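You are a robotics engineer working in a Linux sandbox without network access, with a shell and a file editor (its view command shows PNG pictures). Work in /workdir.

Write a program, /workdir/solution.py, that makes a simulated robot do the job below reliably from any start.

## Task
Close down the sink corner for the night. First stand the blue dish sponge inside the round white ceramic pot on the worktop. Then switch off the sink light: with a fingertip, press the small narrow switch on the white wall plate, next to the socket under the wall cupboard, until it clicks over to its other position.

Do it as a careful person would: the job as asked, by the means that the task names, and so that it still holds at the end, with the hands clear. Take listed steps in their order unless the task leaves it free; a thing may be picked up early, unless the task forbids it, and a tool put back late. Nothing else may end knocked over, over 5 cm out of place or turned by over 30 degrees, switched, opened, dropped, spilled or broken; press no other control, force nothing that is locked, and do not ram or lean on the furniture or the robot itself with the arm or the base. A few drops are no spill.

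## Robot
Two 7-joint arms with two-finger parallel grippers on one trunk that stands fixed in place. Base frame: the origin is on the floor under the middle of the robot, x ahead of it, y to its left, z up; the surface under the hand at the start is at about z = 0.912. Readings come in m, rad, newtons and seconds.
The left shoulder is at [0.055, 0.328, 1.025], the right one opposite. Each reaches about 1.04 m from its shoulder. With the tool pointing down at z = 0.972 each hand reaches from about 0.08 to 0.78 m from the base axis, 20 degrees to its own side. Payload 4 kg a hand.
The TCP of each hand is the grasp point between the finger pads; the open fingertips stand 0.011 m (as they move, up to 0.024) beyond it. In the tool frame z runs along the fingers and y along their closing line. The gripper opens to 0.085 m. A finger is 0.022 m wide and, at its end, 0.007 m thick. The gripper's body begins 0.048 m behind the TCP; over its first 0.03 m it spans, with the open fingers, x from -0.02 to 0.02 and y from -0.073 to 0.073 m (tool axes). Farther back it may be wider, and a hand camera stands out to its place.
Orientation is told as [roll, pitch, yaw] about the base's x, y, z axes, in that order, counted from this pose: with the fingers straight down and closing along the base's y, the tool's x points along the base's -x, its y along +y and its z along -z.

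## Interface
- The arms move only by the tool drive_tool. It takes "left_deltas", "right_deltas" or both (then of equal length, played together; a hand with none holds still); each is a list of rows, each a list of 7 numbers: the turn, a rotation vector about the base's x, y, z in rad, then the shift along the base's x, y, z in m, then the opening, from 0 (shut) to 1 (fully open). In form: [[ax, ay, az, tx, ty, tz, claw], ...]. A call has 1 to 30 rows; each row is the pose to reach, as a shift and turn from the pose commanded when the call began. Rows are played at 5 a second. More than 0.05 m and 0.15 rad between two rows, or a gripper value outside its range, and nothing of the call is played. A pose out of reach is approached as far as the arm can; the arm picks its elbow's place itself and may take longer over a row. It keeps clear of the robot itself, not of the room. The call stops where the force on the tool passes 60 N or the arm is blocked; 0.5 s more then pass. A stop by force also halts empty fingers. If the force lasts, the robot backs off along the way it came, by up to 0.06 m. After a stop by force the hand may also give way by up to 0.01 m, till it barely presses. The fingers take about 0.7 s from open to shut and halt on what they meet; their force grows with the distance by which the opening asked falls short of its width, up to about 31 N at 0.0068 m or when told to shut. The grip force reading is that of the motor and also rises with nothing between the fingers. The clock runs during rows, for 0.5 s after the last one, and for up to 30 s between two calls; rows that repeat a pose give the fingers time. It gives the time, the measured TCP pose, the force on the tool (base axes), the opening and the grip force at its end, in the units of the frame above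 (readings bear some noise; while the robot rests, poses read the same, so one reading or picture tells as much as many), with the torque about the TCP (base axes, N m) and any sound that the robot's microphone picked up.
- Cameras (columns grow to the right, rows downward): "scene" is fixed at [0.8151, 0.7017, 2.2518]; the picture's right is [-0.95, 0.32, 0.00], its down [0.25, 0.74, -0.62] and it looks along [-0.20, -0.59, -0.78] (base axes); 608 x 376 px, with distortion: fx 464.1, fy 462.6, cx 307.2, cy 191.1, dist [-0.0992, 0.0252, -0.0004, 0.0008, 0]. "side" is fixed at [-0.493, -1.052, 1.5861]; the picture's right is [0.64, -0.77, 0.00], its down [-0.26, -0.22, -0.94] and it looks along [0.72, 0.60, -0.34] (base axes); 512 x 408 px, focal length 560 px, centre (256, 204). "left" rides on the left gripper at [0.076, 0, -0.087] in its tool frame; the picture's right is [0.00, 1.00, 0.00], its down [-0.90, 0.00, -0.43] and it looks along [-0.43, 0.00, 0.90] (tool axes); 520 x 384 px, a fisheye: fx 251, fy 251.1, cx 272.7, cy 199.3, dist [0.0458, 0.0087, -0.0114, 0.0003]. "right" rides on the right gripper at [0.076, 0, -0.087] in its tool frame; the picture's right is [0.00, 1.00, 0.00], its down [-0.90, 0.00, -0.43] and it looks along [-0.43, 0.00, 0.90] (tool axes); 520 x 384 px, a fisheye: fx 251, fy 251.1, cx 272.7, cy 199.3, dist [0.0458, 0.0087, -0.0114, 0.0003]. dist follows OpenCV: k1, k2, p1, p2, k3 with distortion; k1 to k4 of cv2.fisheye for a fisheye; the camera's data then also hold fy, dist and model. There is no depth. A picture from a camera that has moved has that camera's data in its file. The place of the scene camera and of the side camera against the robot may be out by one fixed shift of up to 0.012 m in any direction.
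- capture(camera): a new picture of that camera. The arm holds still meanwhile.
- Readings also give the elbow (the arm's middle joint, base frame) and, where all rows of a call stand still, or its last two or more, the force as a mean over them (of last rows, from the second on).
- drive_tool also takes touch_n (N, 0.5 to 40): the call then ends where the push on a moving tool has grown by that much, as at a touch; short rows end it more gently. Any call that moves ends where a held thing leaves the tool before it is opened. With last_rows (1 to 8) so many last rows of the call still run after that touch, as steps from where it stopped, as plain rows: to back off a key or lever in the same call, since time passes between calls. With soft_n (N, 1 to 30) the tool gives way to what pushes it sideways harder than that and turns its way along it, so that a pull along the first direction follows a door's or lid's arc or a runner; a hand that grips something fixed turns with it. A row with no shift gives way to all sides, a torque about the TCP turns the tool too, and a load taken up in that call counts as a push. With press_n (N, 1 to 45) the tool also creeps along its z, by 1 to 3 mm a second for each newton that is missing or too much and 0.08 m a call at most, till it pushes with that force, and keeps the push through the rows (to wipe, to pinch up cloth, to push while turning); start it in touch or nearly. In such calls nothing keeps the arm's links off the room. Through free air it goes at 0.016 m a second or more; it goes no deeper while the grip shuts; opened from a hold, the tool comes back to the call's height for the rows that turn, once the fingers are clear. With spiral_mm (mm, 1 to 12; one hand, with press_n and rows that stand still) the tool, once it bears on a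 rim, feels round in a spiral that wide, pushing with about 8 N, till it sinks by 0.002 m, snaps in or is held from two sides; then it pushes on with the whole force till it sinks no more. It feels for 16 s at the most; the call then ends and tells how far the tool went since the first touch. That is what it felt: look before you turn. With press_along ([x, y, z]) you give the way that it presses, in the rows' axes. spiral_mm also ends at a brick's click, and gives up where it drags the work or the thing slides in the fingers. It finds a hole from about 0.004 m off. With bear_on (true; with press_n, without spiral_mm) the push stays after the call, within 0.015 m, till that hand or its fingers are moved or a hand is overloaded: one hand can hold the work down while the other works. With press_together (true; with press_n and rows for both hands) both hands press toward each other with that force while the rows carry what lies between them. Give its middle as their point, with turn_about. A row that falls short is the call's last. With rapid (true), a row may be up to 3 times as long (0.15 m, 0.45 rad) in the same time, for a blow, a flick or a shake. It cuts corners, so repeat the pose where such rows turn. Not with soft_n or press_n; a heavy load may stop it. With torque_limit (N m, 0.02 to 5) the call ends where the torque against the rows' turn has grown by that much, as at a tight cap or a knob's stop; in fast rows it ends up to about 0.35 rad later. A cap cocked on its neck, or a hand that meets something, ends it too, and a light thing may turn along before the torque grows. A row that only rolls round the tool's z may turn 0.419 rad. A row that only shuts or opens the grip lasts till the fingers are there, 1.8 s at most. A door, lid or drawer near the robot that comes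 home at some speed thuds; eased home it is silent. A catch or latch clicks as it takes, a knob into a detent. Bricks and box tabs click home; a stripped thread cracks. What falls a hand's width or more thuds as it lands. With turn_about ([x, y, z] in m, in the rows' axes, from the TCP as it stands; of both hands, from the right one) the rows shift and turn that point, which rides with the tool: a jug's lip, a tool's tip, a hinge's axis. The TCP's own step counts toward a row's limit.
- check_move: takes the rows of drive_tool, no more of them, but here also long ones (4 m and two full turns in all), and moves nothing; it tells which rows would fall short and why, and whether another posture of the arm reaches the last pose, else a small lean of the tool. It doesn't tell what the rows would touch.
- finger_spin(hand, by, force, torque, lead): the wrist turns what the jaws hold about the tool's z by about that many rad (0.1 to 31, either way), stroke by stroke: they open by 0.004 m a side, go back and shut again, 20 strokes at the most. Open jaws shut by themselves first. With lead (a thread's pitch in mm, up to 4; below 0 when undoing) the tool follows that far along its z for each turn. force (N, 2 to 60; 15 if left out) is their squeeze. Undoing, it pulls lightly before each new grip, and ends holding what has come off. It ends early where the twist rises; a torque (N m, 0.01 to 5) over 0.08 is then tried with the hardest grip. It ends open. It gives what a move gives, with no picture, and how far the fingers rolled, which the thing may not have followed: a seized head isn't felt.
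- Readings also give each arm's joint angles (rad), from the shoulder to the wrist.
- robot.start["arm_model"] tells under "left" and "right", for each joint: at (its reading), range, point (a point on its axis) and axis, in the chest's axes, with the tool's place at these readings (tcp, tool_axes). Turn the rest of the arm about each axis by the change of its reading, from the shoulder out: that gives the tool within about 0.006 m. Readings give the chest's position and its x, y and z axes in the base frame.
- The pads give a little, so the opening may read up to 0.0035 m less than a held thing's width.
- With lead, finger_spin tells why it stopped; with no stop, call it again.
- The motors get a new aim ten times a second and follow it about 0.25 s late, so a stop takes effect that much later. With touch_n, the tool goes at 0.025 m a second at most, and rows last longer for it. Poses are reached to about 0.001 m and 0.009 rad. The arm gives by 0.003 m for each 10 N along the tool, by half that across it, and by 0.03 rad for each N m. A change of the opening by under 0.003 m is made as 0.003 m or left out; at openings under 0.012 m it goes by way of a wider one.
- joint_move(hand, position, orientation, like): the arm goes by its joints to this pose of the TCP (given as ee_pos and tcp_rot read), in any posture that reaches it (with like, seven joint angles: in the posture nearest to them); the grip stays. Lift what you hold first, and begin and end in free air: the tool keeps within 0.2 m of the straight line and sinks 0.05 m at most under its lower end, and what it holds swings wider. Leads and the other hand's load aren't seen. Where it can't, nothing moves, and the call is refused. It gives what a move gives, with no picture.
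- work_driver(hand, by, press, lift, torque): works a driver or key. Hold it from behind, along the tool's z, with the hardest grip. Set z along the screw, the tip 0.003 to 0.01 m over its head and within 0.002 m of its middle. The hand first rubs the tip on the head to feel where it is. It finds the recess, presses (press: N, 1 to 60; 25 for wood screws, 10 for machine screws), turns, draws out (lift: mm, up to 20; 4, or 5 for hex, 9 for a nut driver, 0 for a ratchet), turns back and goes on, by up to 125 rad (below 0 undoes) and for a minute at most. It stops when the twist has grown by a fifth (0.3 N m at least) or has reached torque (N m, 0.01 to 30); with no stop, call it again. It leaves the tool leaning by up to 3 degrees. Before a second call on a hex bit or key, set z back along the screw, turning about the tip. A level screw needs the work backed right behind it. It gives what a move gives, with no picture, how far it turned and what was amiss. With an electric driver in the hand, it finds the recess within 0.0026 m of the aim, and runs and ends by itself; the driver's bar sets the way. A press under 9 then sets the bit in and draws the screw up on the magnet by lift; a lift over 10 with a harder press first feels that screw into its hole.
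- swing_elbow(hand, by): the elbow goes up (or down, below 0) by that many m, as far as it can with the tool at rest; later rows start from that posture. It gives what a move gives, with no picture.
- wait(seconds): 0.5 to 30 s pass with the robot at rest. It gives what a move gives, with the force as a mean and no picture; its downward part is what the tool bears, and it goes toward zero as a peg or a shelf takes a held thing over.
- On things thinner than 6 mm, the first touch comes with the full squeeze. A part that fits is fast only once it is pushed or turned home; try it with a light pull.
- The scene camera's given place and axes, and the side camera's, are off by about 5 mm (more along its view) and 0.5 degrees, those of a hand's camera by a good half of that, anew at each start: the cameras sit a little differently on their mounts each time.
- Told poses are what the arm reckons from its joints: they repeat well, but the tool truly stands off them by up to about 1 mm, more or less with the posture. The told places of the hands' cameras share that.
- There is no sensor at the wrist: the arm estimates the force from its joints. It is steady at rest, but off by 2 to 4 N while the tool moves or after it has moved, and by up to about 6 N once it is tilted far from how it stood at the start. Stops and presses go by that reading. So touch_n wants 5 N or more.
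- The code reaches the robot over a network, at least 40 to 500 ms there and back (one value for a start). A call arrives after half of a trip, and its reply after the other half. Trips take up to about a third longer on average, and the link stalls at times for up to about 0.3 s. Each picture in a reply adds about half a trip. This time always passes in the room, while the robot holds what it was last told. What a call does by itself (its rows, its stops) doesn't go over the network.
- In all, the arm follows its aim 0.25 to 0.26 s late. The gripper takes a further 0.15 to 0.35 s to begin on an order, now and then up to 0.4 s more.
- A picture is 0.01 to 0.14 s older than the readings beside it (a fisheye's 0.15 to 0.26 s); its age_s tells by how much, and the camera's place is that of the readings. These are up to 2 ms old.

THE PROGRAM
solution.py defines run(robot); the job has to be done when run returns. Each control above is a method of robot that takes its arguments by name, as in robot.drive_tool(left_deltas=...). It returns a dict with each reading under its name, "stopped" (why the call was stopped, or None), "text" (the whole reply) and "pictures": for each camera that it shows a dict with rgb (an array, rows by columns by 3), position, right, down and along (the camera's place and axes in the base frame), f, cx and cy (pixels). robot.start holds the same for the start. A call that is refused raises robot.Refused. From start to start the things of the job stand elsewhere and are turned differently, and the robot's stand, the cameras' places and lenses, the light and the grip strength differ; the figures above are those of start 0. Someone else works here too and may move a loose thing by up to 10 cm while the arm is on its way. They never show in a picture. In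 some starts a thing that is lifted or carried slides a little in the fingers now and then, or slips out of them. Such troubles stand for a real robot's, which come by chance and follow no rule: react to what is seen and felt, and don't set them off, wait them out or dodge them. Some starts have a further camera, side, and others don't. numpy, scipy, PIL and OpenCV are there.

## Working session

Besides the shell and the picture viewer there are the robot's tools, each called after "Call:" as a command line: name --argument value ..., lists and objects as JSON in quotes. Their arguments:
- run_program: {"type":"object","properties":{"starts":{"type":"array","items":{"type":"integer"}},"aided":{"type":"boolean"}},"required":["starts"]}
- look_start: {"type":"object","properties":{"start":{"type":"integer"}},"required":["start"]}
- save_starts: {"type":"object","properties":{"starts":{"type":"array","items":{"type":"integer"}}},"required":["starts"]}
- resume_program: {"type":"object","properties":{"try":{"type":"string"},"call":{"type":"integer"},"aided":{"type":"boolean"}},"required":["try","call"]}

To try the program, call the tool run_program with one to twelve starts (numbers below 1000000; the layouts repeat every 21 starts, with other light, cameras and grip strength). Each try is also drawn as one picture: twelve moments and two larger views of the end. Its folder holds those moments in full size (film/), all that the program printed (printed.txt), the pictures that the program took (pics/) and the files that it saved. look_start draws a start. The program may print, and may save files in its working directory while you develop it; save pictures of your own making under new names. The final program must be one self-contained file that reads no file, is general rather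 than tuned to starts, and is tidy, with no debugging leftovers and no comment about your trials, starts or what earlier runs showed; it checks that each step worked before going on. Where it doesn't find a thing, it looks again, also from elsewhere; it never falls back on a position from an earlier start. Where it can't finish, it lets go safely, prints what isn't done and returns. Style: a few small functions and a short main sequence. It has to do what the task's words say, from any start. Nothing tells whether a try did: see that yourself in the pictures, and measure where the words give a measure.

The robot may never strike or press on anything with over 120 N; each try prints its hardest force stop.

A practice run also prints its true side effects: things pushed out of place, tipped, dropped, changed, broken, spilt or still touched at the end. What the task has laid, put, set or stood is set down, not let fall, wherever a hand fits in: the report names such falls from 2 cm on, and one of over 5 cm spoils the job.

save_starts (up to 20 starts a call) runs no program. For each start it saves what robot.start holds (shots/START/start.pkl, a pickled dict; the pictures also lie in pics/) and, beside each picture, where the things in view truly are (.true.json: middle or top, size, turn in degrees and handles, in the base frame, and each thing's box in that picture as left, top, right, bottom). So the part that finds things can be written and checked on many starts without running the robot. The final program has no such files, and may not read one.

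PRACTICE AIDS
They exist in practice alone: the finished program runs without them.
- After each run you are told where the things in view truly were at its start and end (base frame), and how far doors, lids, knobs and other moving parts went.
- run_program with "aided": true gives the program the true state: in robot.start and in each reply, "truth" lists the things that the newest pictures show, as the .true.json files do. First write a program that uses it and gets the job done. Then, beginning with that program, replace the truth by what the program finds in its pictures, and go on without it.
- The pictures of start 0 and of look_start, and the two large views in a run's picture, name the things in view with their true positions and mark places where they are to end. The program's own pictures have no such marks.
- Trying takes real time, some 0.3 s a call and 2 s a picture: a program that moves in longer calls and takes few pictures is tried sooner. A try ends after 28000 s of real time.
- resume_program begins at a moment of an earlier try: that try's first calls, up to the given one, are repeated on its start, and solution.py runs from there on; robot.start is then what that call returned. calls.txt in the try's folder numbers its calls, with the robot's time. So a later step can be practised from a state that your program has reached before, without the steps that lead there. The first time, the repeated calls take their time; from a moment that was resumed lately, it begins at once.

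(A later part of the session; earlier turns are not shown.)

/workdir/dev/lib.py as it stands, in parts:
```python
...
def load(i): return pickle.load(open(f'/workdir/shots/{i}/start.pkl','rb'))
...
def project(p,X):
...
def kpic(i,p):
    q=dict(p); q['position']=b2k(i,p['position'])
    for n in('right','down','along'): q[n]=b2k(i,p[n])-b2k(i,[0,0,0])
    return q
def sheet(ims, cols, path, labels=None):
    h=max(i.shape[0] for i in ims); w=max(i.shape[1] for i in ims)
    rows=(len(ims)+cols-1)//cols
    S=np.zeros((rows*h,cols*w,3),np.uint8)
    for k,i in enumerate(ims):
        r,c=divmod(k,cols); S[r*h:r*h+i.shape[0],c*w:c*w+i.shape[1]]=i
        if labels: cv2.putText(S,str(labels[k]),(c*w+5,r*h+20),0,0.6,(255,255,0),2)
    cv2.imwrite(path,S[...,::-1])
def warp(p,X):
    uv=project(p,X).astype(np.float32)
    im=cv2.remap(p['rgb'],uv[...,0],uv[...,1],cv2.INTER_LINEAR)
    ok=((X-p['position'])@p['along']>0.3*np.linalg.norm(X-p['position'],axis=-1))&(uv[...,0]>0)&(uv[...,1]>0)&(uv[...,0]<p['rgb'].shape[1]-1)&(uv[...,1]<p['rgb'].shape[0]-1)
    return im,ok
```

View /workdir/dev/ortho.png

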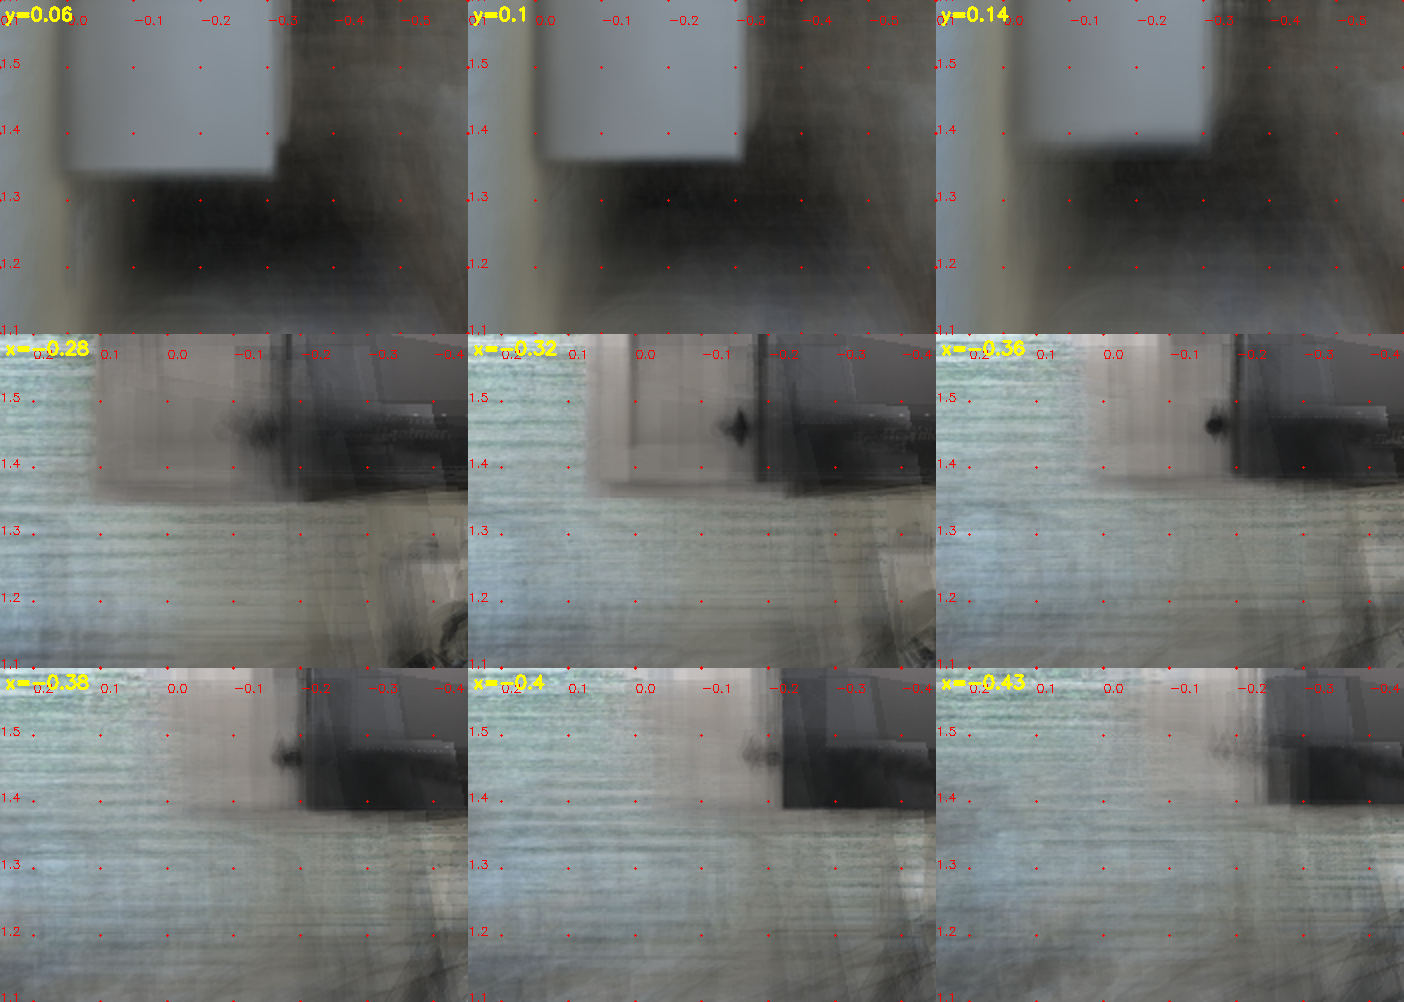

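```bash
cd /workdir; cat > dev/base_explore.py <<'E'
import numpy as np, cv2, pickle
from scipy.spatial.transform import Rotation as Rot
DOWN=np.diag([-1.,1,-1])
def tool(az,tilt,roll=0):
    return Rot.from_euler('ZYZ',[az,np.pi-tilt,np.pi+roll]).as_matrix()
class H:
    def __init__(s,robot,side):
        s.r=robot; s.side=side; s.read(robot.start); s.claw=1.0; s.log=[]
    def read(s,rep):
        s.rep=rep; s.p=np.array(rep[s.side+'_ee_pos']); s.R=Rot.from_euler('xyz',rep[s.side+'_tcp_rot']).as_matrix()@DOWN
    def rows(s,p,R,claw,step=0.04,astep=0.13):
        w=Rot.from_matrix(R@s.R.T).as_rotvec(); d=np.array(p)-s.p
        n=int(max(1,np.ceil(np.linalg.norm(d)/step),np.ceil(np.linalg.norm(w)/astep)))
        return [[*map(float,w*k/n),*map(float,d*k/n),claw] for k in range(1,n+1)]
    def move(s,p=None,R=None,claw=None,step=0.04,hold=0,**kw):
        p=s.p if p is None else p; R=s.R if R is None else R
        if claw is not None: s.claw=claw
        rows=s.rows(p,R,s.claw,step); rows+=[rows[-1]]*hold
        rep=s.r.drive_tool(**{s.side+'_deltas':rows},**kw); s.read(rep)
        print('move',s.side,np.round(p,4),'->',s.p,'aerr %.3f'%Rot.from_matrix(R@s.R.T).magnitude(),'stop',rep['stopped'],'F',rep[s.side+'_force'],'gap',rep[s.side+'_finger_gap'],rep[s.side+'_grip_force'],'q',rep[s.side+'_joint angles'],'elb',rep[s.side+'_elbow'],list(rep.get('pictures',{})))
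        return rep
LOG=[]
def cap(robot,cam,tag=''):
    rep=robot.capture(camera=cam); LOG.append((tag,cam,rep)); pickle.dump(LOG,open('log.pkl','wb')); return rep
def get(rep,n):
    for t in rep['truth']:
        if t['name']==n: return t
E
cat dev/base_explore.py > solution.py; cat >> solution.py <<'E'
def run(robot):
    st=robot.start
    print([t['name'] for t in st['truth']])
    print(dir(robot))
    h=H(robot,'right')
    sw=np.array([0.872,-0.35,1.193]); pot=np.array([0.587,-0.51,1.016])
    r=h.move([0.33,-0.36,1.16],tool(np.pi/2,0.0)); print(r['text']); print({k:v for k,v in r.items() if k not in('pictures','text')})
    r=robot.check_move(right_deltas=[[0,0,0,0.3,0,0,1],[0,0,0,0.9,0,0,1]]); print(r)
    h.move([0.33,-0.36,1.16],tool(0,0.0)); cap(robot,'right','down'); 
    h.move([0.40,-0.36,1.16],tool(0,np.radians(60))); r=cap(robot,'right','t60'); print(r['text']); cap(robot,'side'); cap(robot,'left')
    h.move([0.55,-0.35,1.2],tool(0.04,np.radians(90))); cap(robot,'right','sw1'); cap(robot,'side');cap(robot,'scene')
    h.move([0.70,-0.35,1.2]); cap(robot,'right','sw2')
    h.move([0.80,-0.35,1.18]); cap(robot,'right','sw3')
    h.move([0.815,-0.35,1.12]); cap(robot,'right','sw4'); cap(robot,'side');cap(robot,'scene')
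    h.move([0.80,-0.35,1.19],claw=0,hold=4); cap(robot,'right','sw5')
    h.move([0.72,-0.35,1.19],claw=1,hold=4)
    h.move([0.78,-0.35,1.195],tool(0.04,np.radians(90),np.pi/2)); cap(robot,'right','sw6'); cap(robot,'side')
    h.move([0.82,-0.35,1.195],claw=0.7); cap(robot,'right','sw7')
    h.move([0.70,-0.35,1.19],claw=1)
    h.move([0.62,-0.40,1.16],tool(0.0,np.radians(70))); cap(robot,'right','p1')
    h.move([0.587,-0.51,1.10],tool(0.0,np.radians(60))); cap(robot,'right','p2');cap(robot,'side');cap(robot,'scene')
    h.move([0.587,-0.51,1.05],tool(0.0,np.radians(45))); cap(robot,'right','p3');cap(robot,'side')
    h.move([0.50,-0.51,1.06],tool(0.0,np.radians(70))); cap(robot,'right','p4')
    h.move([0.45,-0.4,1.12],tool(0.0,np.radians(60))); cap(robot,'right','p5')
E
```

```text
(no output)
```

Call:
run_program --starts '[12]' --aided true

```text
start 12: the program ran to its end; ended at 45 s after 42 calls; force stops 0; side effects: none; picture: runs/004_start12/film.png
truly, at the start (base frame, m): dish sponge middle [0.49, -0.313, 0.958]; sink light switch middle [0.863, -0.35, 1.197], turned to 25.0 degrees (shut -25.0, open 25.0); faucet spout middle [0.629, 0.348, 1.171], turned to 0.0 degrees (shut -10.0, open 85.0); sponge pot middle [0.587, -0.51, 0.964], turned 23.0 degrees; faucet lever middle [0.754, 0.213, 0.996], turned to 0.0 degrees (shut 0.0, open 50.0); dish soap bottle middle [0.758, 0.482, 1.03], turned -88.0 degrees
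truly, at the end (base frame, m): dish sponge middle [0.49, -0.313, 0.958]; sink light switch middle [0.863, -0.35, 1.197], turned to 25.0 degrees (shut -25.0, open 25.0); sponge pot middle [0.587, -0.51, 0.964], turned 23.0 degrees; faucet spout middle [0.629, 0.348, 1.171], turned to 0.0 degrees (shut -10.0, open 85.0); dish soap pump middle [0.748, 0.481, 1.17], slid to -0.0 (shut 0.0, open 0.016); burner grate middle [0.393, -0.762, 0.931], turned -88.0 degrees; faucet lever middle [0.754, 0.213, 0.996], turned to 0.0 degrees (shut 0.0, open 50.0); dish soap bottle middle [0.758, 0.482, 1.03], turned -88.0 degrees; stove kettle middle [0.663, -0.772, 1.058], turned -80.0 degrees; kettle lid middle [0.666, -0.786, 1.083], turned -80.0 degrees
truly, parts that move: sink light switch turns from -25 (shut) to 25 (open) degrees: 25 at the start, 25 to 25 on the way, 25 at the end; faucet spout turns from -10 (shut) to 85 (open) degrees: 0 at the start, 0 to 0 on the way, 0 at the end; faucet lever turns from 0 (shut) to 50 (open) degrees: 0 at the start, 0 to 0 on the way, 0 at the end; dish soap pump slides from 0 (shut) to 16 (open) mm: -0 at the start, -0 to -0 on the way, -0 at the end
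.658, 2.049, -3.07] elb [0.2458, -0.093, 1.318] []
move right [ 0.8  -0.35  1.18] -> [ 0.3475 -0.3568  1.1492] aerr 0.009 stop None F [-0.4, -0.7, 0.1] gap 0.0853 0.0 q [-2.271, -0.785, -0.869, 1.573, -0.665, 2.049, -3.07] elb [0.2479, -0.0948, 1.319] []
move right [ 0.815 -0.35   1.12 ] -> [ 0.3516 -0.3576  1.1476] aerr 0.012 stop None F [-1.2, -1.0, -0.3] gap 0.0853 0.0 q [-2.279, -0.801, -0.859, 1.576, -0.681, 2.047, -3.061] elb [0.253, -0.093, 1.314] []
move right [ 0.8  -0.35  1.19] -> [ 0.3548 -0.3582  1.1468] aerr 0.001 stop None F [0.2, -1.7, 1.5] gap 0.0 28.4 q [-2.286, -0.803, -0.869, 1.569, -0.688, 2.049, -3.065] elb [0.2549, -0.094, 1.3141] []
move right [ 0.72 -0.35  1.19] -> [ 0.3573 -0.3584  1.147 ] aerr 0.007 stop None F [-1.7, -0.4, 1.2] gap 0.0847 0.1 q [-2.292, -0.801, -0.878, 1.564, -0.691, 2.049, -3.063] elb [0.256, -0.095, 1.3139] []
move right [ 0.78  -0.35   1.195] -> [ 0.7798 -0.3498  1.1945] aerr 0.004 stop None F [3.2, -0.8, 2.9] gap 0.0847 0.1 q [-2.496, -1.37, -1.175, 1.843, -2.749, 1.339, -0.328] elb [0.3851, -0.074, 1.1031] []
move right [ 0.82  -0.35   1.195] -> [ 0.8203 -0.3504  1.195 ] aerr 0.004 stop None F [1.5, -1.1, 1.3] gap 0.06 0.1 q [-2.539, -1.388, -1.192, 1.705, -2.772, 1.244, -0.363] elb [0.3971, -0.0871, 1.0958] []
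move right [ 0.7  -0.35  1.19] -> [ 0.6999 -0.3497  1.1901] aerr 0.004 stop None F [2.4, -3.2, 3.4] gap 0.0847 0.1 q [-2.438, -1.346, -1.112, 2.096, -2.695, 1.545, -0.265] elb [0.368, -0.057, 1.1131] []
move right [ 0.62 -0.4   1.16] -> [ 0.6202 -0.4001  1.1599] aerr 0.006 stop None F [1.0, 0.1, -0.8] gap 0.0847 0.0 q [-2.464, -1.084, -0.998, 2.103, -2.086, 1.689, 1.429] elb [0.3469, -0.089, 1.2169] []
move right [ 0.587 -0.51   1.1  ] -> [ 0.5876 -0.5088  1.1003] aerr 0.006 stop None F [2.9, -0.6, 2.5] gap 0.0847 0.0 q [-2.765, -0.88, -1.292, 2.033, -1.876, 1.656, 1.726] elb [0.362, -0.2, 1.2879] []
move right [ 0.587 -0.51   1.05 ] -> [ 0.587  -0.5114  1.0492] aerr 0.006 stop None F [-0.3, -0.9, 2.1] gap 0.0847 0.1 q [-2.775, -0.949, -1.297, 1.885, -1.682, 1.623, 1.58] elb [0.3789, -0.1969, 1.2638] []
move right [ 0.5  -0.51  1.06] -> [ 0.4992 -0.5093  1.0613] aerr 0.007 stop None F [-0.5, -1.8, 0.6] gap 0.0847 0.0 q [-2.998, -0.757, -1.468, 2.416, -1.88, 1.84, 2.281] elb [0.349, -0.277, 1.3259] []
move right [ 0.45 -0.4   1.12] -> [ 0.4502 -0.3999  1.1192] aerr 0.012 stop None F [-0.1, -0.3, 1.1] gap 0.0847 0.0 q [-2.246, -0.782, -0.698, 2.375, -1.492, 1.672, 1.787] elb [0.2419, -0.092, 1.3211] []
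```

```bash
cd /workdir; ls -R runs/004_start12 | head -100; cat runs/004_start12/printed.txt; cat runs/004_start12/calls.txt | cut -c1-200
```

```text
runs/004_start12:
calls.txt
film
film.png
log.pkl
pics
printed.txt
solution.py

runs/004_start12/film:
00_0s.png
01_6s.png
02_10s.png
03_10s.png
04_15s.png
05_15s.png
06_25s.png
07_33s.png
08_38s.png
09_38s.png
10_44s.png
11_45s.png

runs/004_start12/pics:
000_left.json
000_left.png
000_right.json
000_right.png
000_scene.json
000_scene.png
000_side.json
000_side.png
004_right.json
004_right.png
007_right.json
007_right.png
008_side.json
008_side.png
009_left.json
009_left.png
011_right.json
011_right.png
012_side.json
012_side.png
013_scene.json
013_scene.png
015_right.json
015_right.png
017_right.json
017_right.png
019_right.json
019_right.png
020_side.json
020_side.png
022_scene.json
022_scene.png
024_right.json
024_right.png
028_right.json
028_right.png
029_side.json
029_side.png
031_right.json
031_right.png
035_right.json
035_right.png
037_right.json
037_right.png
038_side.json
038_side.png
039_scene.json
039_scene.png
041_right.json
041_right.png
042_side.json
042_side.png
044_right.json
044_right.png
047_right.json
047_right.png
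['dish sponge', 'sink light switch', 'faucet spout', 'sponge pot', 'faucet lever', 'dish soap bottle']
['Refused', '__class__', '__copy__', '__deepcopy__', '__delattr__', '__dict__', '__dir__', '__doc__', '__eq__', '__firstlineno__', '__format__', '__ge__', '__getattr__', '__getattribute__', '__getstate__', '__gt__', '__hash__', '__init__', '__init_subclass__', '__le__', '__lt__', '__module__', '__ne__', '__new__', '__reduce__', '__reduce_ex__', '__repr__', '__setattr__', '__sizeof__', '__static_attributes__', '__str__', '__subclasshook__', '__weakref__', '_answer', '_n', 'start']
move right [ 0.33 -0.36  1.16] -> [ 0.3414 -0.3543  1.1513] aerr 0.415 stop None F [0.0, -2.1, 0.6] gap 0.0853 0.1 q [-2.251, -0.789, -0.852, 1.574, -0.648, 2.053, -3.061] elb [0.244, -0.0909, 1.3181] []
time_s: 2.7
left_ee_pos: [0.374, 0.336, 1.1288]
left_tcp_rot: [0.004, -0.002, 0.0]
left_force: [1.1, 0.2, -1.7]
left_wrist_torque: [0.0, 0.16, 0.0]
left_finger_gap: 0.0853
left_grip_force: 0.2
left_joint angles: [-1.909, -0.374, -1.344, 1.569, -0.363, 1.651, -2.592]
left_elbow: [0.1031, 0.1771, 1.4141]
right_ee_pos: [0.3414, -0.3543, 1.1513]
right_tcp_rot: [0.0, -0.002, -1.156]
right_force: [0.0, -2.1, 0.6]
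right_wrist_torque: [0.4, 0.02, 0.14]
right_finger_gap: 0.0853
right_grip_force: 0.1
right_joint angles: [-2.251, -0.789, -0.852, 1.574, -0.648, 2.053, -3.061]
right_elbow: [0.244, -0.0909, 1.3181]
right hand out of reach, approached as far as the arm can: row 10 (row 10: joint 6, 7 at its end (1 is at the shoulder); short by 0.002 m and 0.052 rad)
right joints allow a turn about the tool's z of: [0.0, -6.283]
chest position: [0.0, 0.0002, 1.0249]
chest axes: [[1.0, 0.0, 0.0001], [0.0, 1.0, 0.0], [-0.0001, 0.0, 1.0]]
{'stopped': None, 'time_s': 2.7, 'left_ee_pos': [0.374, 0.336, 1.1288], 'left_tcp_rot': [0.004, -0.002, 0.0], 'left_force': [1.1, 0.2, -1.7], 'left_wrist_torque': [0.0, 0.16, 0.0], 'left_finger_gap': 0.0853, 'left_grip_force': 0.2, 'left_joint angles': [-1.909, -0.374, -1.344, 1.569, -0.363, 1.651, -2.592], 'left_elbow': [0.1031, 0.1771, 1.4141], 'right_ee_pos': [0.3414, -0.3543, 1.1513], 'right_tcp_rot': [0.0, -0.002, -1.156], 'right_force': [0.0, -2.1, 0.6], 'right_wrist_torque': [0.4, 0.02, 0.14], 'right_finger_gap': 0.0853, 'right_grip_force': 0.1, 'right_joint angles': [-2.251, -0.789, -0.852, 1.574, -0.648, 2.053, -3.061], 'right_elbow': [0.244, -0.0909, 1.3181], 'right hand out of reach, approached as far as the arm can': 'row 10 (row 10: joint 6, 7 at its end (1 is at the shoulder); short by 0.002 m and 0.052 rad)', "right joints allow a turn about the tool's z of": [0.0, -6.283], 'chest position': [0.0, 0.0002, 1.0249], 'chest axes': [[1.0, 0.0, 0.0001], [0.0, 1.0, 0.0], [-0.0001, 0.0, 1.0]], 'truth': [{'name': 'dish sponge', 'centre': [0.49, -0.313, 0.958], 'corners': [[0.508, -0.285, 0.994], [0.49, -0.28, 0.925], [0.471, -0.341, 0.926], [0.49, -0.347, 0.994]], 'top_z': 1.004}, {'name': 'sink light switch', 'centre': [0.863, -0.35, 1.197], 'handles':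 [[0.857, -0.35, 1.199]], 'moves': 'turns', 'axis': [-0.04, 1.0, 0.0], 'pivot': [0.872, -0.35, 1.193], 'now': 25.0, 'shut_open': [-25.0, 25.0]}, {'name': 'faucet spout', 'centre': [0.629, 0.348, 1.171], 'handles': [[0.547, 0.384, 1.105]], 'moves': 'turns', 'axis': [0.0, 0.0, 1.0], 'pivot': [0.751, 0.295, 0.924], 'now': 0.0, 'shut_open': [-10.0, 85.0]}, {'name': 'sponge pot', 'centre': [0.587, -0.51, 0.964], 'size': [0.14, 0.091, 0.104], 'yaw': 23.0, 'tilt': 0, 'foot_top_z': [0.912, 1.016]}, {'name': 'faucet lever', 'centre': [0.754, 0.213, 0.996], 'handles': [[0.754, 0.207, 1.06]], 'moves': 'turns', 'axis': [0.04, -1.0, 0.0], 'pivot': [0.754, 0.213, 0.99], 'now': 0.0, 'shut_open': [0.0, 50.0]}, {'name': 'dish soap bottle', 'centre': [0.758, 0.482, 1.03], 'size': [0.076, 0.076, 0.213], 'yaw': -88.0, 'tilt': 0, 'foot_top_z': [0.924, 1.137]}]}
{'stopped': None, 'text': 'right hand would fall short: row 1, 2 (row 1: joint 6, 7 at its end (1 is at the shoulder); short by 0.296 m and 0.0 rad; no clear posture reaches the last pose from here)', 'right hand would fall short': 'row 1, 2 (row 1: joint 6, 7 at its end (1 is at the shoulder); short by 0.296 m and 0.0 rad; no clear posture reaches the last pose from here)', 'truth': [{'name': 'dish sponge', 'centre': [0.49, -0.313, 0.958], 'corners': [[0.508, -0.285, 0.994], [0.49, -0.28, 0.925], [0.471, -0.341, 0.926], [0.49, -0.347, 0.994]], 'top_z': 1.004}, {'name': 'sink light switch', 'centre': [0.863, -0.35, 1.197], 'handles': [[0.857, -0.35, 1.199]], 'moves': 'turns', 'axis': [-0.04, 1.0, 0.0], 'pivot': [0.872, -0.35, 1.193], 'now': 25.0, 'shut_open': [-25.0, 25.0]}, {'name': 'faucet spout', 'centre': [0.629, 0.348, 1.171], 'handles': [[0.547, 0.384, 1.105]], 'moves': 'turns', 'axis': [0.0, 0.0, 1.0], 'pivot': [0.751, 0.295, 0.924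], 'now': 0.0, 'shut_open': [-10.0, 85.0]}, {'name': 'sponge pot', 'centre': [0.587, -0.51, 0.964], 'size': [0.14, 0.091, 0.104], 'yaw': 23.0, 'tilt': 0, 'foot_top_z': [0.912, 1.016]}, {'name': 'faucet lever', 'centre': [0.754, 0.213, 0.996], 'handles': [[0.754, 0.207, 1.06]], 'moves': 'turns', 'axis': [0.04, -1.0, 0.0], 'pivot': [0.754, 0.213, 0.99], 'now': 0.0, 'shut_open': [0.0, 50.0]}, {'name': 'dish soap bottle', 'centre': [0.758, 0.482, 1.03], 'size': [0.076, 0.076, 0.213], 'yaw': -88.0, 'tilt': 0, 'foot_top_z': [0.924, 1.137]}], 'pictures': {}}
move right [ 0.33 -0.36  1.16] -> [ 0.3406 -0.3543  1.1507] aerr 1.979 stop None F [0.1, -1.9, 0.7] gap 0.0853 0.1 q [-2.251, -0.789, -0.85, 1.578, -0.646, 2.051, -3.065] elb [0.244, -0.0909, 1.3181] []
move right [ 0.4  -0.36  1.16] -> [ 0.3407 -0.3553  1.1497] aerr 2.150 stop None F [0.5, -1.8, 0.2] gap 0.0853 0.0 q [-2.253, -0.789, -0.852, 1.581, -0.646, 2.049, -3.063] elb [0.245, -0.0912, 1.3182] []
taken
move right [ 0.55 -0.35  1.2 ] -> [ 0.341  -0.3557  1.1498] aerr 2.304 stop None F [0.8, -1.1, -0.7] gap 0.0853 0.2 q [-2.257, -0.784, -0.848, 1.585, -0.653, 2.049, -3.067] elb [0.2449, -0.093, 1.319] []
move right [ 0.7  -0.35  1.2 ] -> [ 0.3439 -0.3556  1.1491] aerr 0.000 stop None F [0.2, 0.2, -0.3] gap 0.0853 0.0 q [-2.262, -0.787, -0.855, 1.581, -0.658, 2.049, -3.07] elb [0.2458, -0.093, 1.318] []
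move right [ 0.8  -0.35  1.18] -> [ 0.3475 -0.3568  1.1492] aerr 0.009 stop None F [-0.4, -0.7, 0.1] gap 0.0853 0.0 q [-2.271, -0.785, -0.869, 1.573, -0.665, 2.049, -3.07] elb [0.2479, -0.0948, 1.319] []
move right [ 0.815 -0.35   1.12 ] -> [ 0.3516 -0.3576  1.1476] aerr 0.012 stop None F [-1.2, -1.0, -0.3] gap 0.0853 0.0 q [-2.279, -0.801, -0.859, 1.576, -0.681, 2.047, -3.061] elb [0.253, -0.093, 1.314] []
move right [ 0.8  -0.35  1.19] -> [ 0.3548 -0.3582  1.1468] aerr 0.001 stop None F [0.2, -1.7, 1.5] gap 0.0 28.4 q [-2.286, -0.803, -0.869, 1.569, -0.688, 2.049, -3.065] elb [0.2549, -0.094, 1.3141] []
move right [ 0.72 -0.35  1.19] -> [ 0.3573 -0.3584  1.147 ] aerr 0.007 stop None F [-1.7, -0.4, 1.2] gap 0.0847 0.1 q [-2.292, -0.801, -0.878, 1.564, -0.691, 2.049, -3.063] elb [0.256, -0.095, 1.3139] []
move right [ 0.78  -0.35   1.195] -> [ 0.7798 -0.3498  1.1945] aerr 0.004 stop None F [3.2, -0.8, 2.9] gap 0.0847 0.1 q [-2.496, -1.37, -1.175, 1.843, -2.749, 1.339, -0.328] elb [0.3851, -0.074, 1.1031] []
move right [ 0.82  -0.35   1.195] -> [ 0.8203 -0.3504  1.195 ] aerr 0.004 stop None F [1.5, -1.1, 1.3] gap 0.06 0.1 q [-2.539, -1.388, -1.192, 1.705, -2.772, 1.244, -0.363] elb [0.3971, -0.0871, 1.0958] []
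move right [ 0.7  -0.35  1.19] -> [ 0.6999 -0.3497  1.1901] aerr 0.004 stop None F [2.4, -3.2, 3.4] gap 0.0847 0.1 q [-2.438, -1.346, -1.112, 2.096, -2.695, 1.545, -0.265] elb [0.368, -0.057, 1.1131] []
move right [ 0.62 -0.4   1.16] -> [ 0.6202 -0.4001  1.1599] aerr 0.006 stop None F [1.0, 0.1, -0.8] gap 0.0847 0.0 q [-2.464, -1.084, -0.998, 2.103, -2.086, 1.689, 1.429] elb [0.3469, -0.089, 1.2169] []
move right [ 0.587 -0.51   1.1  ] -> [ 0.5876 -0.5088  1.1003] aerr 0.006 stop None F [2.9, -0.6, 2.5] gap 0.0847 0.0 q [-2.765, -0.88, -1.292, 2.033, -1.876, 1.656, 1.726] elb [0.362, -0.2, 1.2879] []
move right [ 0.587 -0.51   1.05 ] -> [ 0.587  -0.5114  1.0492] aerr 0.006 stop None F [-0.3, -0.9, 2.1] gap 0.0847 0.1 q [-2.775, -0.949, -1.297, 1.885, -1.682, 1.623, 1.58] elb [0.3789, -0.1969, 1.2638] []
move right [ 0.5  -0.51  1.06] -> [ 0.4992 -0.5093  1.0613] aerr 0.007 stop None F [-0.5, -1.8, 0.6] gap 0.0847 0.0 q [-2.998, -0.757, -1.468, 2.416, -1.88, 1.84, 2.281] elb [0.349, -0.277, 1.3259] []
move right [ 0.45 -0.4   1.12] -> [ 0.4502 -0.3999  1.1192] aerr 0.012 stop None F [-0.1, -0.3, 1.1] gap 0.0847 0.0 q [-2.246, -0.782, -0.698, 2.375, -1.492, 1.672, 1.787] elb [0.2419, -0.092, 1.3211] []
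1 2.7 s drive_tool
2 3.0 s check_move
3 4.1 s drive_tool
4 4.4 s capture
5 5.6 s drive_tool
6 6.0 s capture
7 6.5 s capture
8 7.0 s capture
9 8.3 s drive_tool
10 8.6 s capture
11 9.1 s capture
12 9.7 s capture
13 10.9 s drive_tool
14 11.2 s capture
15 12.4 s drive_tool
16 12.8 s capture
17 14.1 s drive_tool
18 14.4 s capture
19 14.9 s capture
20 15.4 s capture
21 17.2 s drive_tool
22 17.6 s capture
23 19.4 s drive_tool
24 25.1 s drive_tool
25 25.6 s capture
26 26.1 s capture
27 27.5 s drive_tool
28 27.8 s capture
29 29.7 s drive_tool
30 33.2 s drive_tool
31 33.5 s capture
32 36.1 s drive_tool
33 36.5 s capture
34 37.0 s capture
35 37.5 s capture
36 39.1 s drive_tool
37 39.5 s capture
38 40.0 s capture
39 42.0 s drive_tool
40 42.4 s capture
41 44.2 s drive_tool
42 44.5 s capture
```

View /workdir/runs/004_start12/film.png

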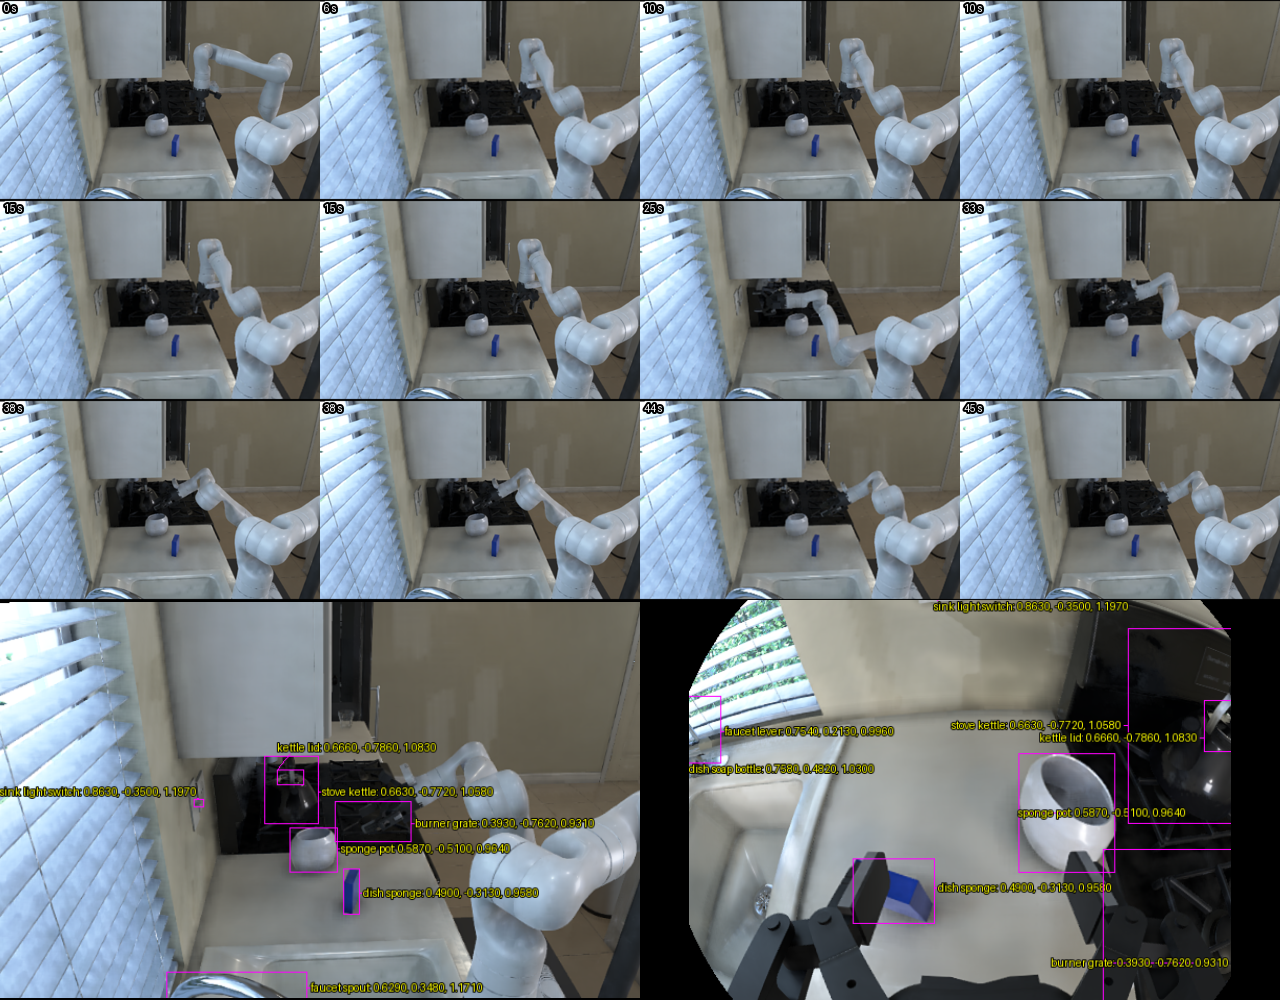

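```bash
cd /workdir; cat > dev/logview.py <<'E'
import sys; sys.path.insert(0,'/workdir/dev')
from lib import *
L=pickle.load(open(sys.argv[1]+'/log.pkl','rb'))
a=int(sys.argv[2]) if len(sys.argv)>2 else 0; b=int(sys.argv[3]) if len(sys.argv)>3 else 99
ims=[];lab=[]
for k,(tag,cam,rep) in list(enumerate(L))[a:b]:
    ims.append(rep['pictures'][cam]['rgb']); lab.append(f'{k} {tag} {cam}')
sheet(ims,3,'/workdir/dev/log.png',lab); print(len(L), list(L[0][2]))
E
python3 dev/logview.py runs/004_start12 13 25
```

```text
24 ['stopped', 'text', 'taken', 'truth', 'pictures']
```

View /workdir/dev/log.png

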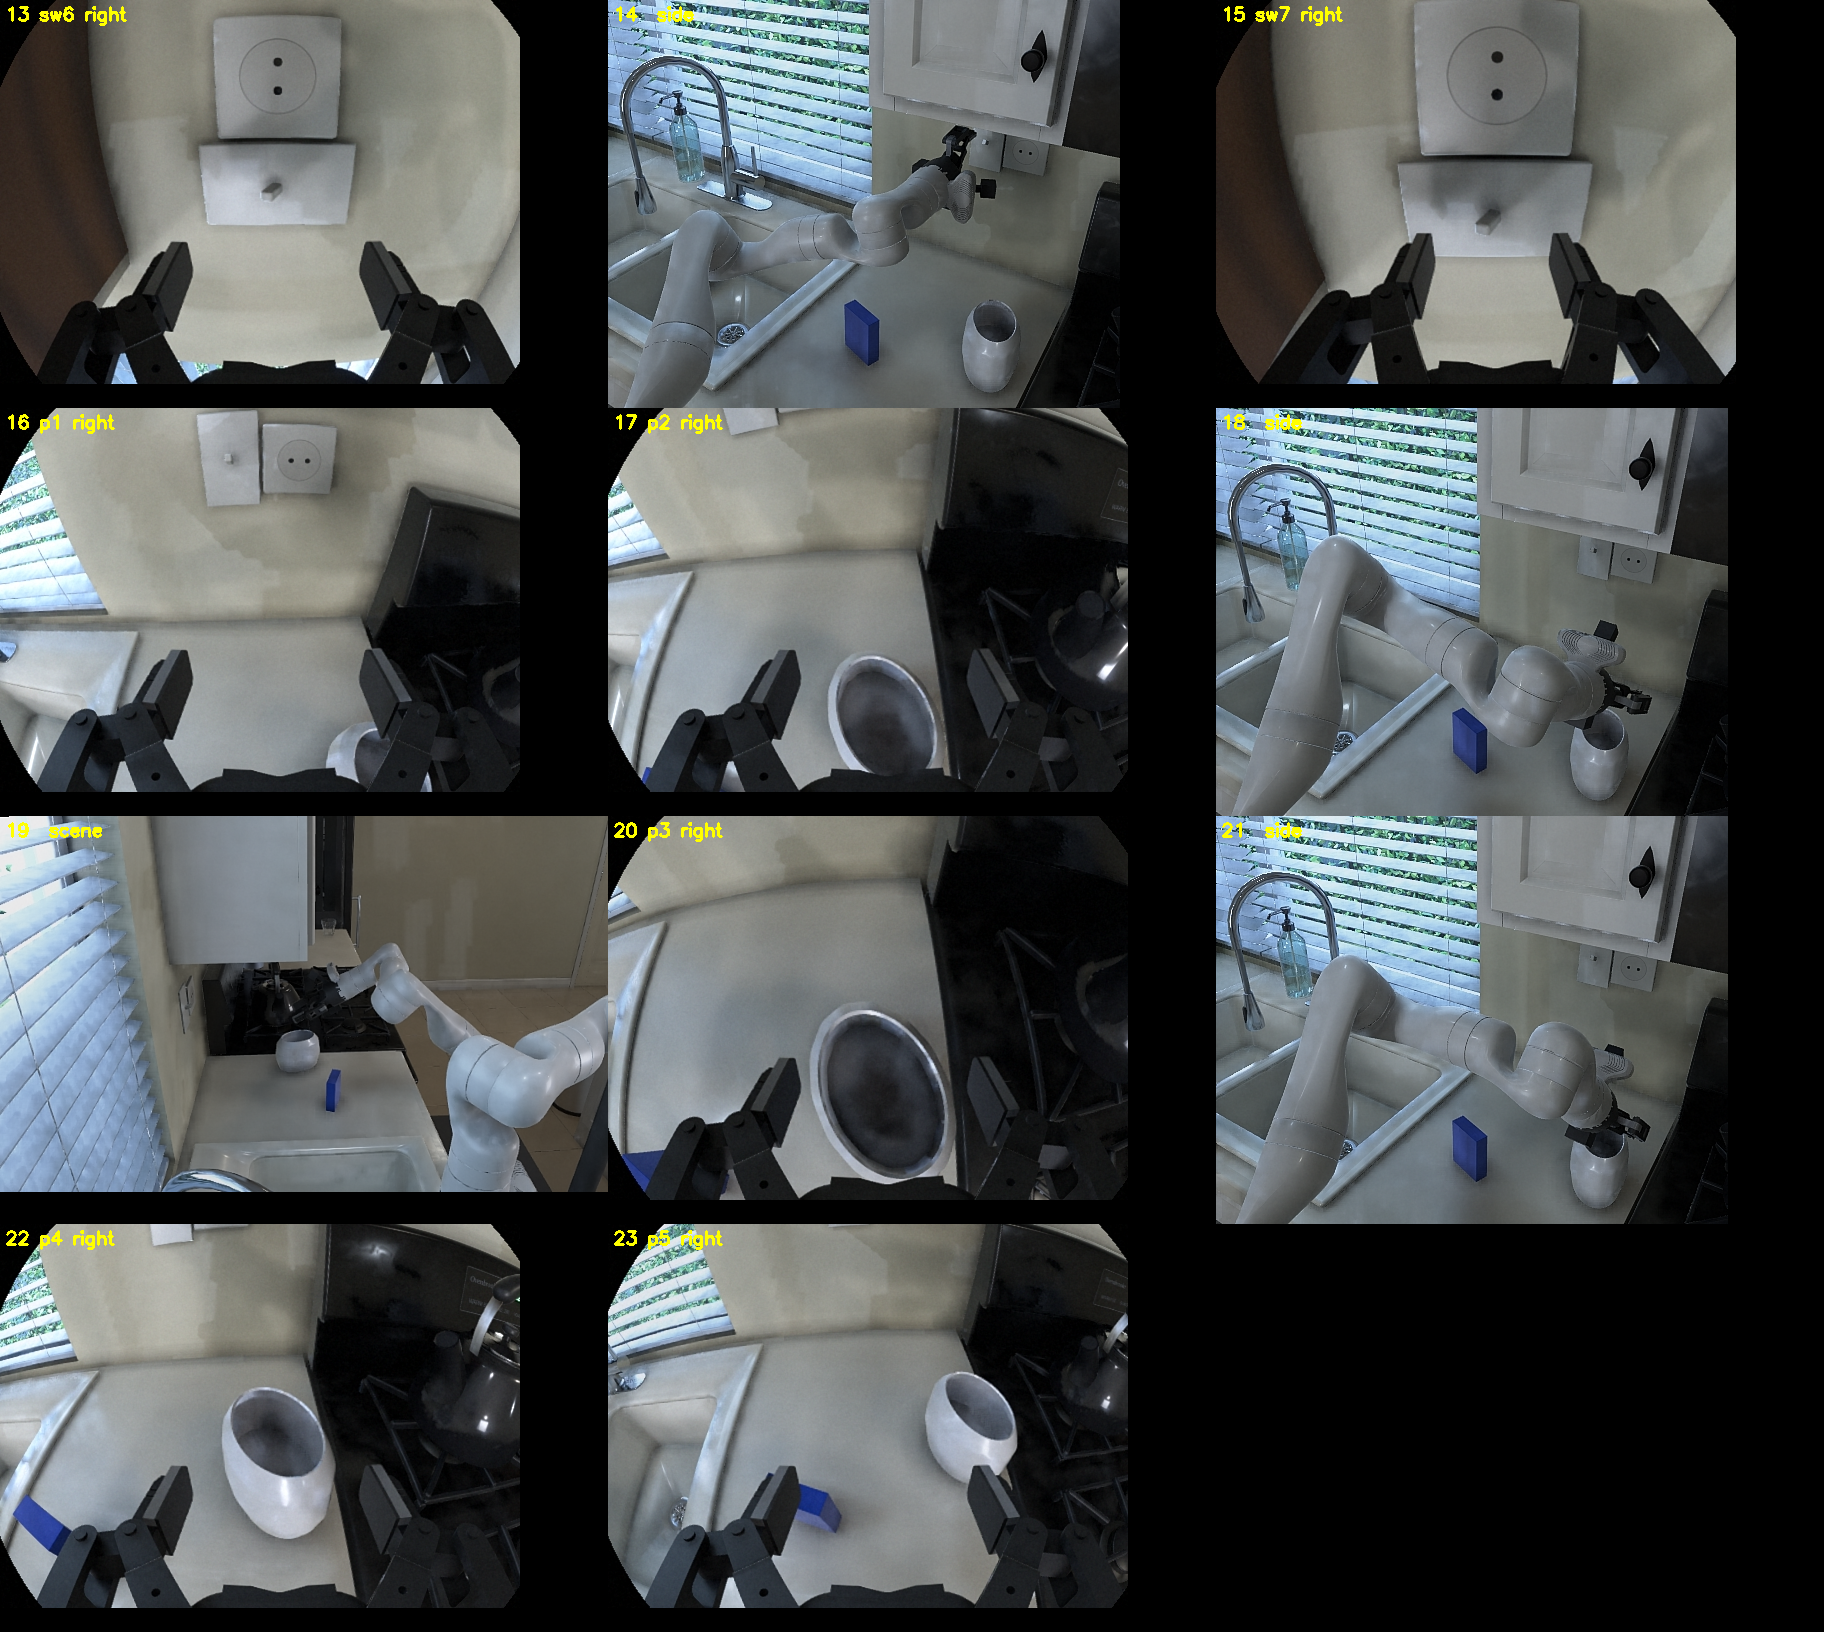

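```bash
cd /workdir; cat > dev/m1.py <<'E'
import sys; sys.path.insert(0,'/workdir/dev')
from lib import *
L=pickle.load(open('runs/004_start12/log.pkl','rb'))
P=[r['pictures'][c] for t,c,r in L]
def grid(im,a0,b0,st,sa,sb,g=0.01):
    im=im.copy()
    for a in np.arange(-2,2,g):
        u=int(round((a-a0)*sa/st))
        if 0<=u<im.shape[1]:
            if round(a/g)%2==0: cv2.putText(im,f'{a*1000:.0f}',(u,40),0,0.35,(255,0,0))
            for b in np.arange(-2,2,g):
                v=int(round((b-b0)*sb/st))
                if 0<=v<im.shape[0]: cv2.circle(im,(u,v),1,(255,0,0),-1); cv2.putText(im,f'{b*1000:.0f}',(0,v),0,0.35,(255,0,0))
    return im
ims=[];st=0.0004
a=np.radians(23); ex=np.array([np.cos(a),np.sin(a),0]); ey=np.array([-np.sin(a),np.cos(a),0])
U,V=np.meshgrid(np.arange(-0.1,0.1,st),np.arange(0.08,-0.08,-st))
for k in (17,20,22):
    X=np.array([0.587,-0.51,1.016])+U[...,None]*ex+V[...,None]*ey
    ims.append(grid(warp(P[k],X)[0],-0.1,0.08,st,1,-1))
Y,Z=np.meshgrid(np.arange(0.06,-0.14,-st),np.arange(1.28,1.12,-st))
for k in (13,15,16):
    ims.append(grid(warp(kpic(12,P[k]),np.stack([0*Y,Y,Z],-1))[0],0.06,1.28,st,-1,-1))
sheet(ims,3,'dev/m.png')
# gripper outline from side cams
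ims=[];st=0.001
for i in (9,10,13,18,30,32,34):
    s=load(i); p=s['pictures']['side']
    for hand in('right','left'):
        t=np.array(s[hand+'_ee_pos']); uv=project(p,t+[0,0,0.08])
        if (t-p['position'])@p['along']<0.2 or not(20<uv[0]<490): continue
        d=t-p['position']; print(i,hand,d.round(2),np.degrees(np.arctan2(d[0],d[1])))
        A,B=np.meshgrid(np.arange(-0.15,0.15,st*0.7),np.arange(0.36,-0.04,-st*0.7))
        ims.append(grid(np.clip(255*(warp(p,t+np.stack([A,0*A,B],-1))[0]/255.)**0.5,0,255).astype(np.uint8),-0.15,0.36,st*0.7,1,-1,0.02))
sheet(ims[:8],4,'dev/g.png')
E
python3 dev/m1.py
```

```text
9 right [ 0.03  0.49 -0.23] 3.673640458902797
10 left [ 0.26  1.46 -0.25] 10.114466992804505
13 right [ 0.07  0.51 -0.24] 7.5618158034221645
13 left [-0.06  1.19 -0.24] -2.748126758809708
18 right [ 0.39  1.14 -0.37] 19.03766127860514
18 left [ 0.39  1.81 -0.37] 12.265167378945163
30 right [ 0.05  0.84 -0.3 ] 3.643027040827969
30 left [ 0.05  1.52 -0.3 ] 2.0292272404698743
32 right [ 0.11  0.48 -0.3 ] 13.006018238805915
32 left [ 0.11  1.15 -0.3 ] 5.492895654098251
34 right [ 0.19  0.37 -0.34] 27.787978512238134
```

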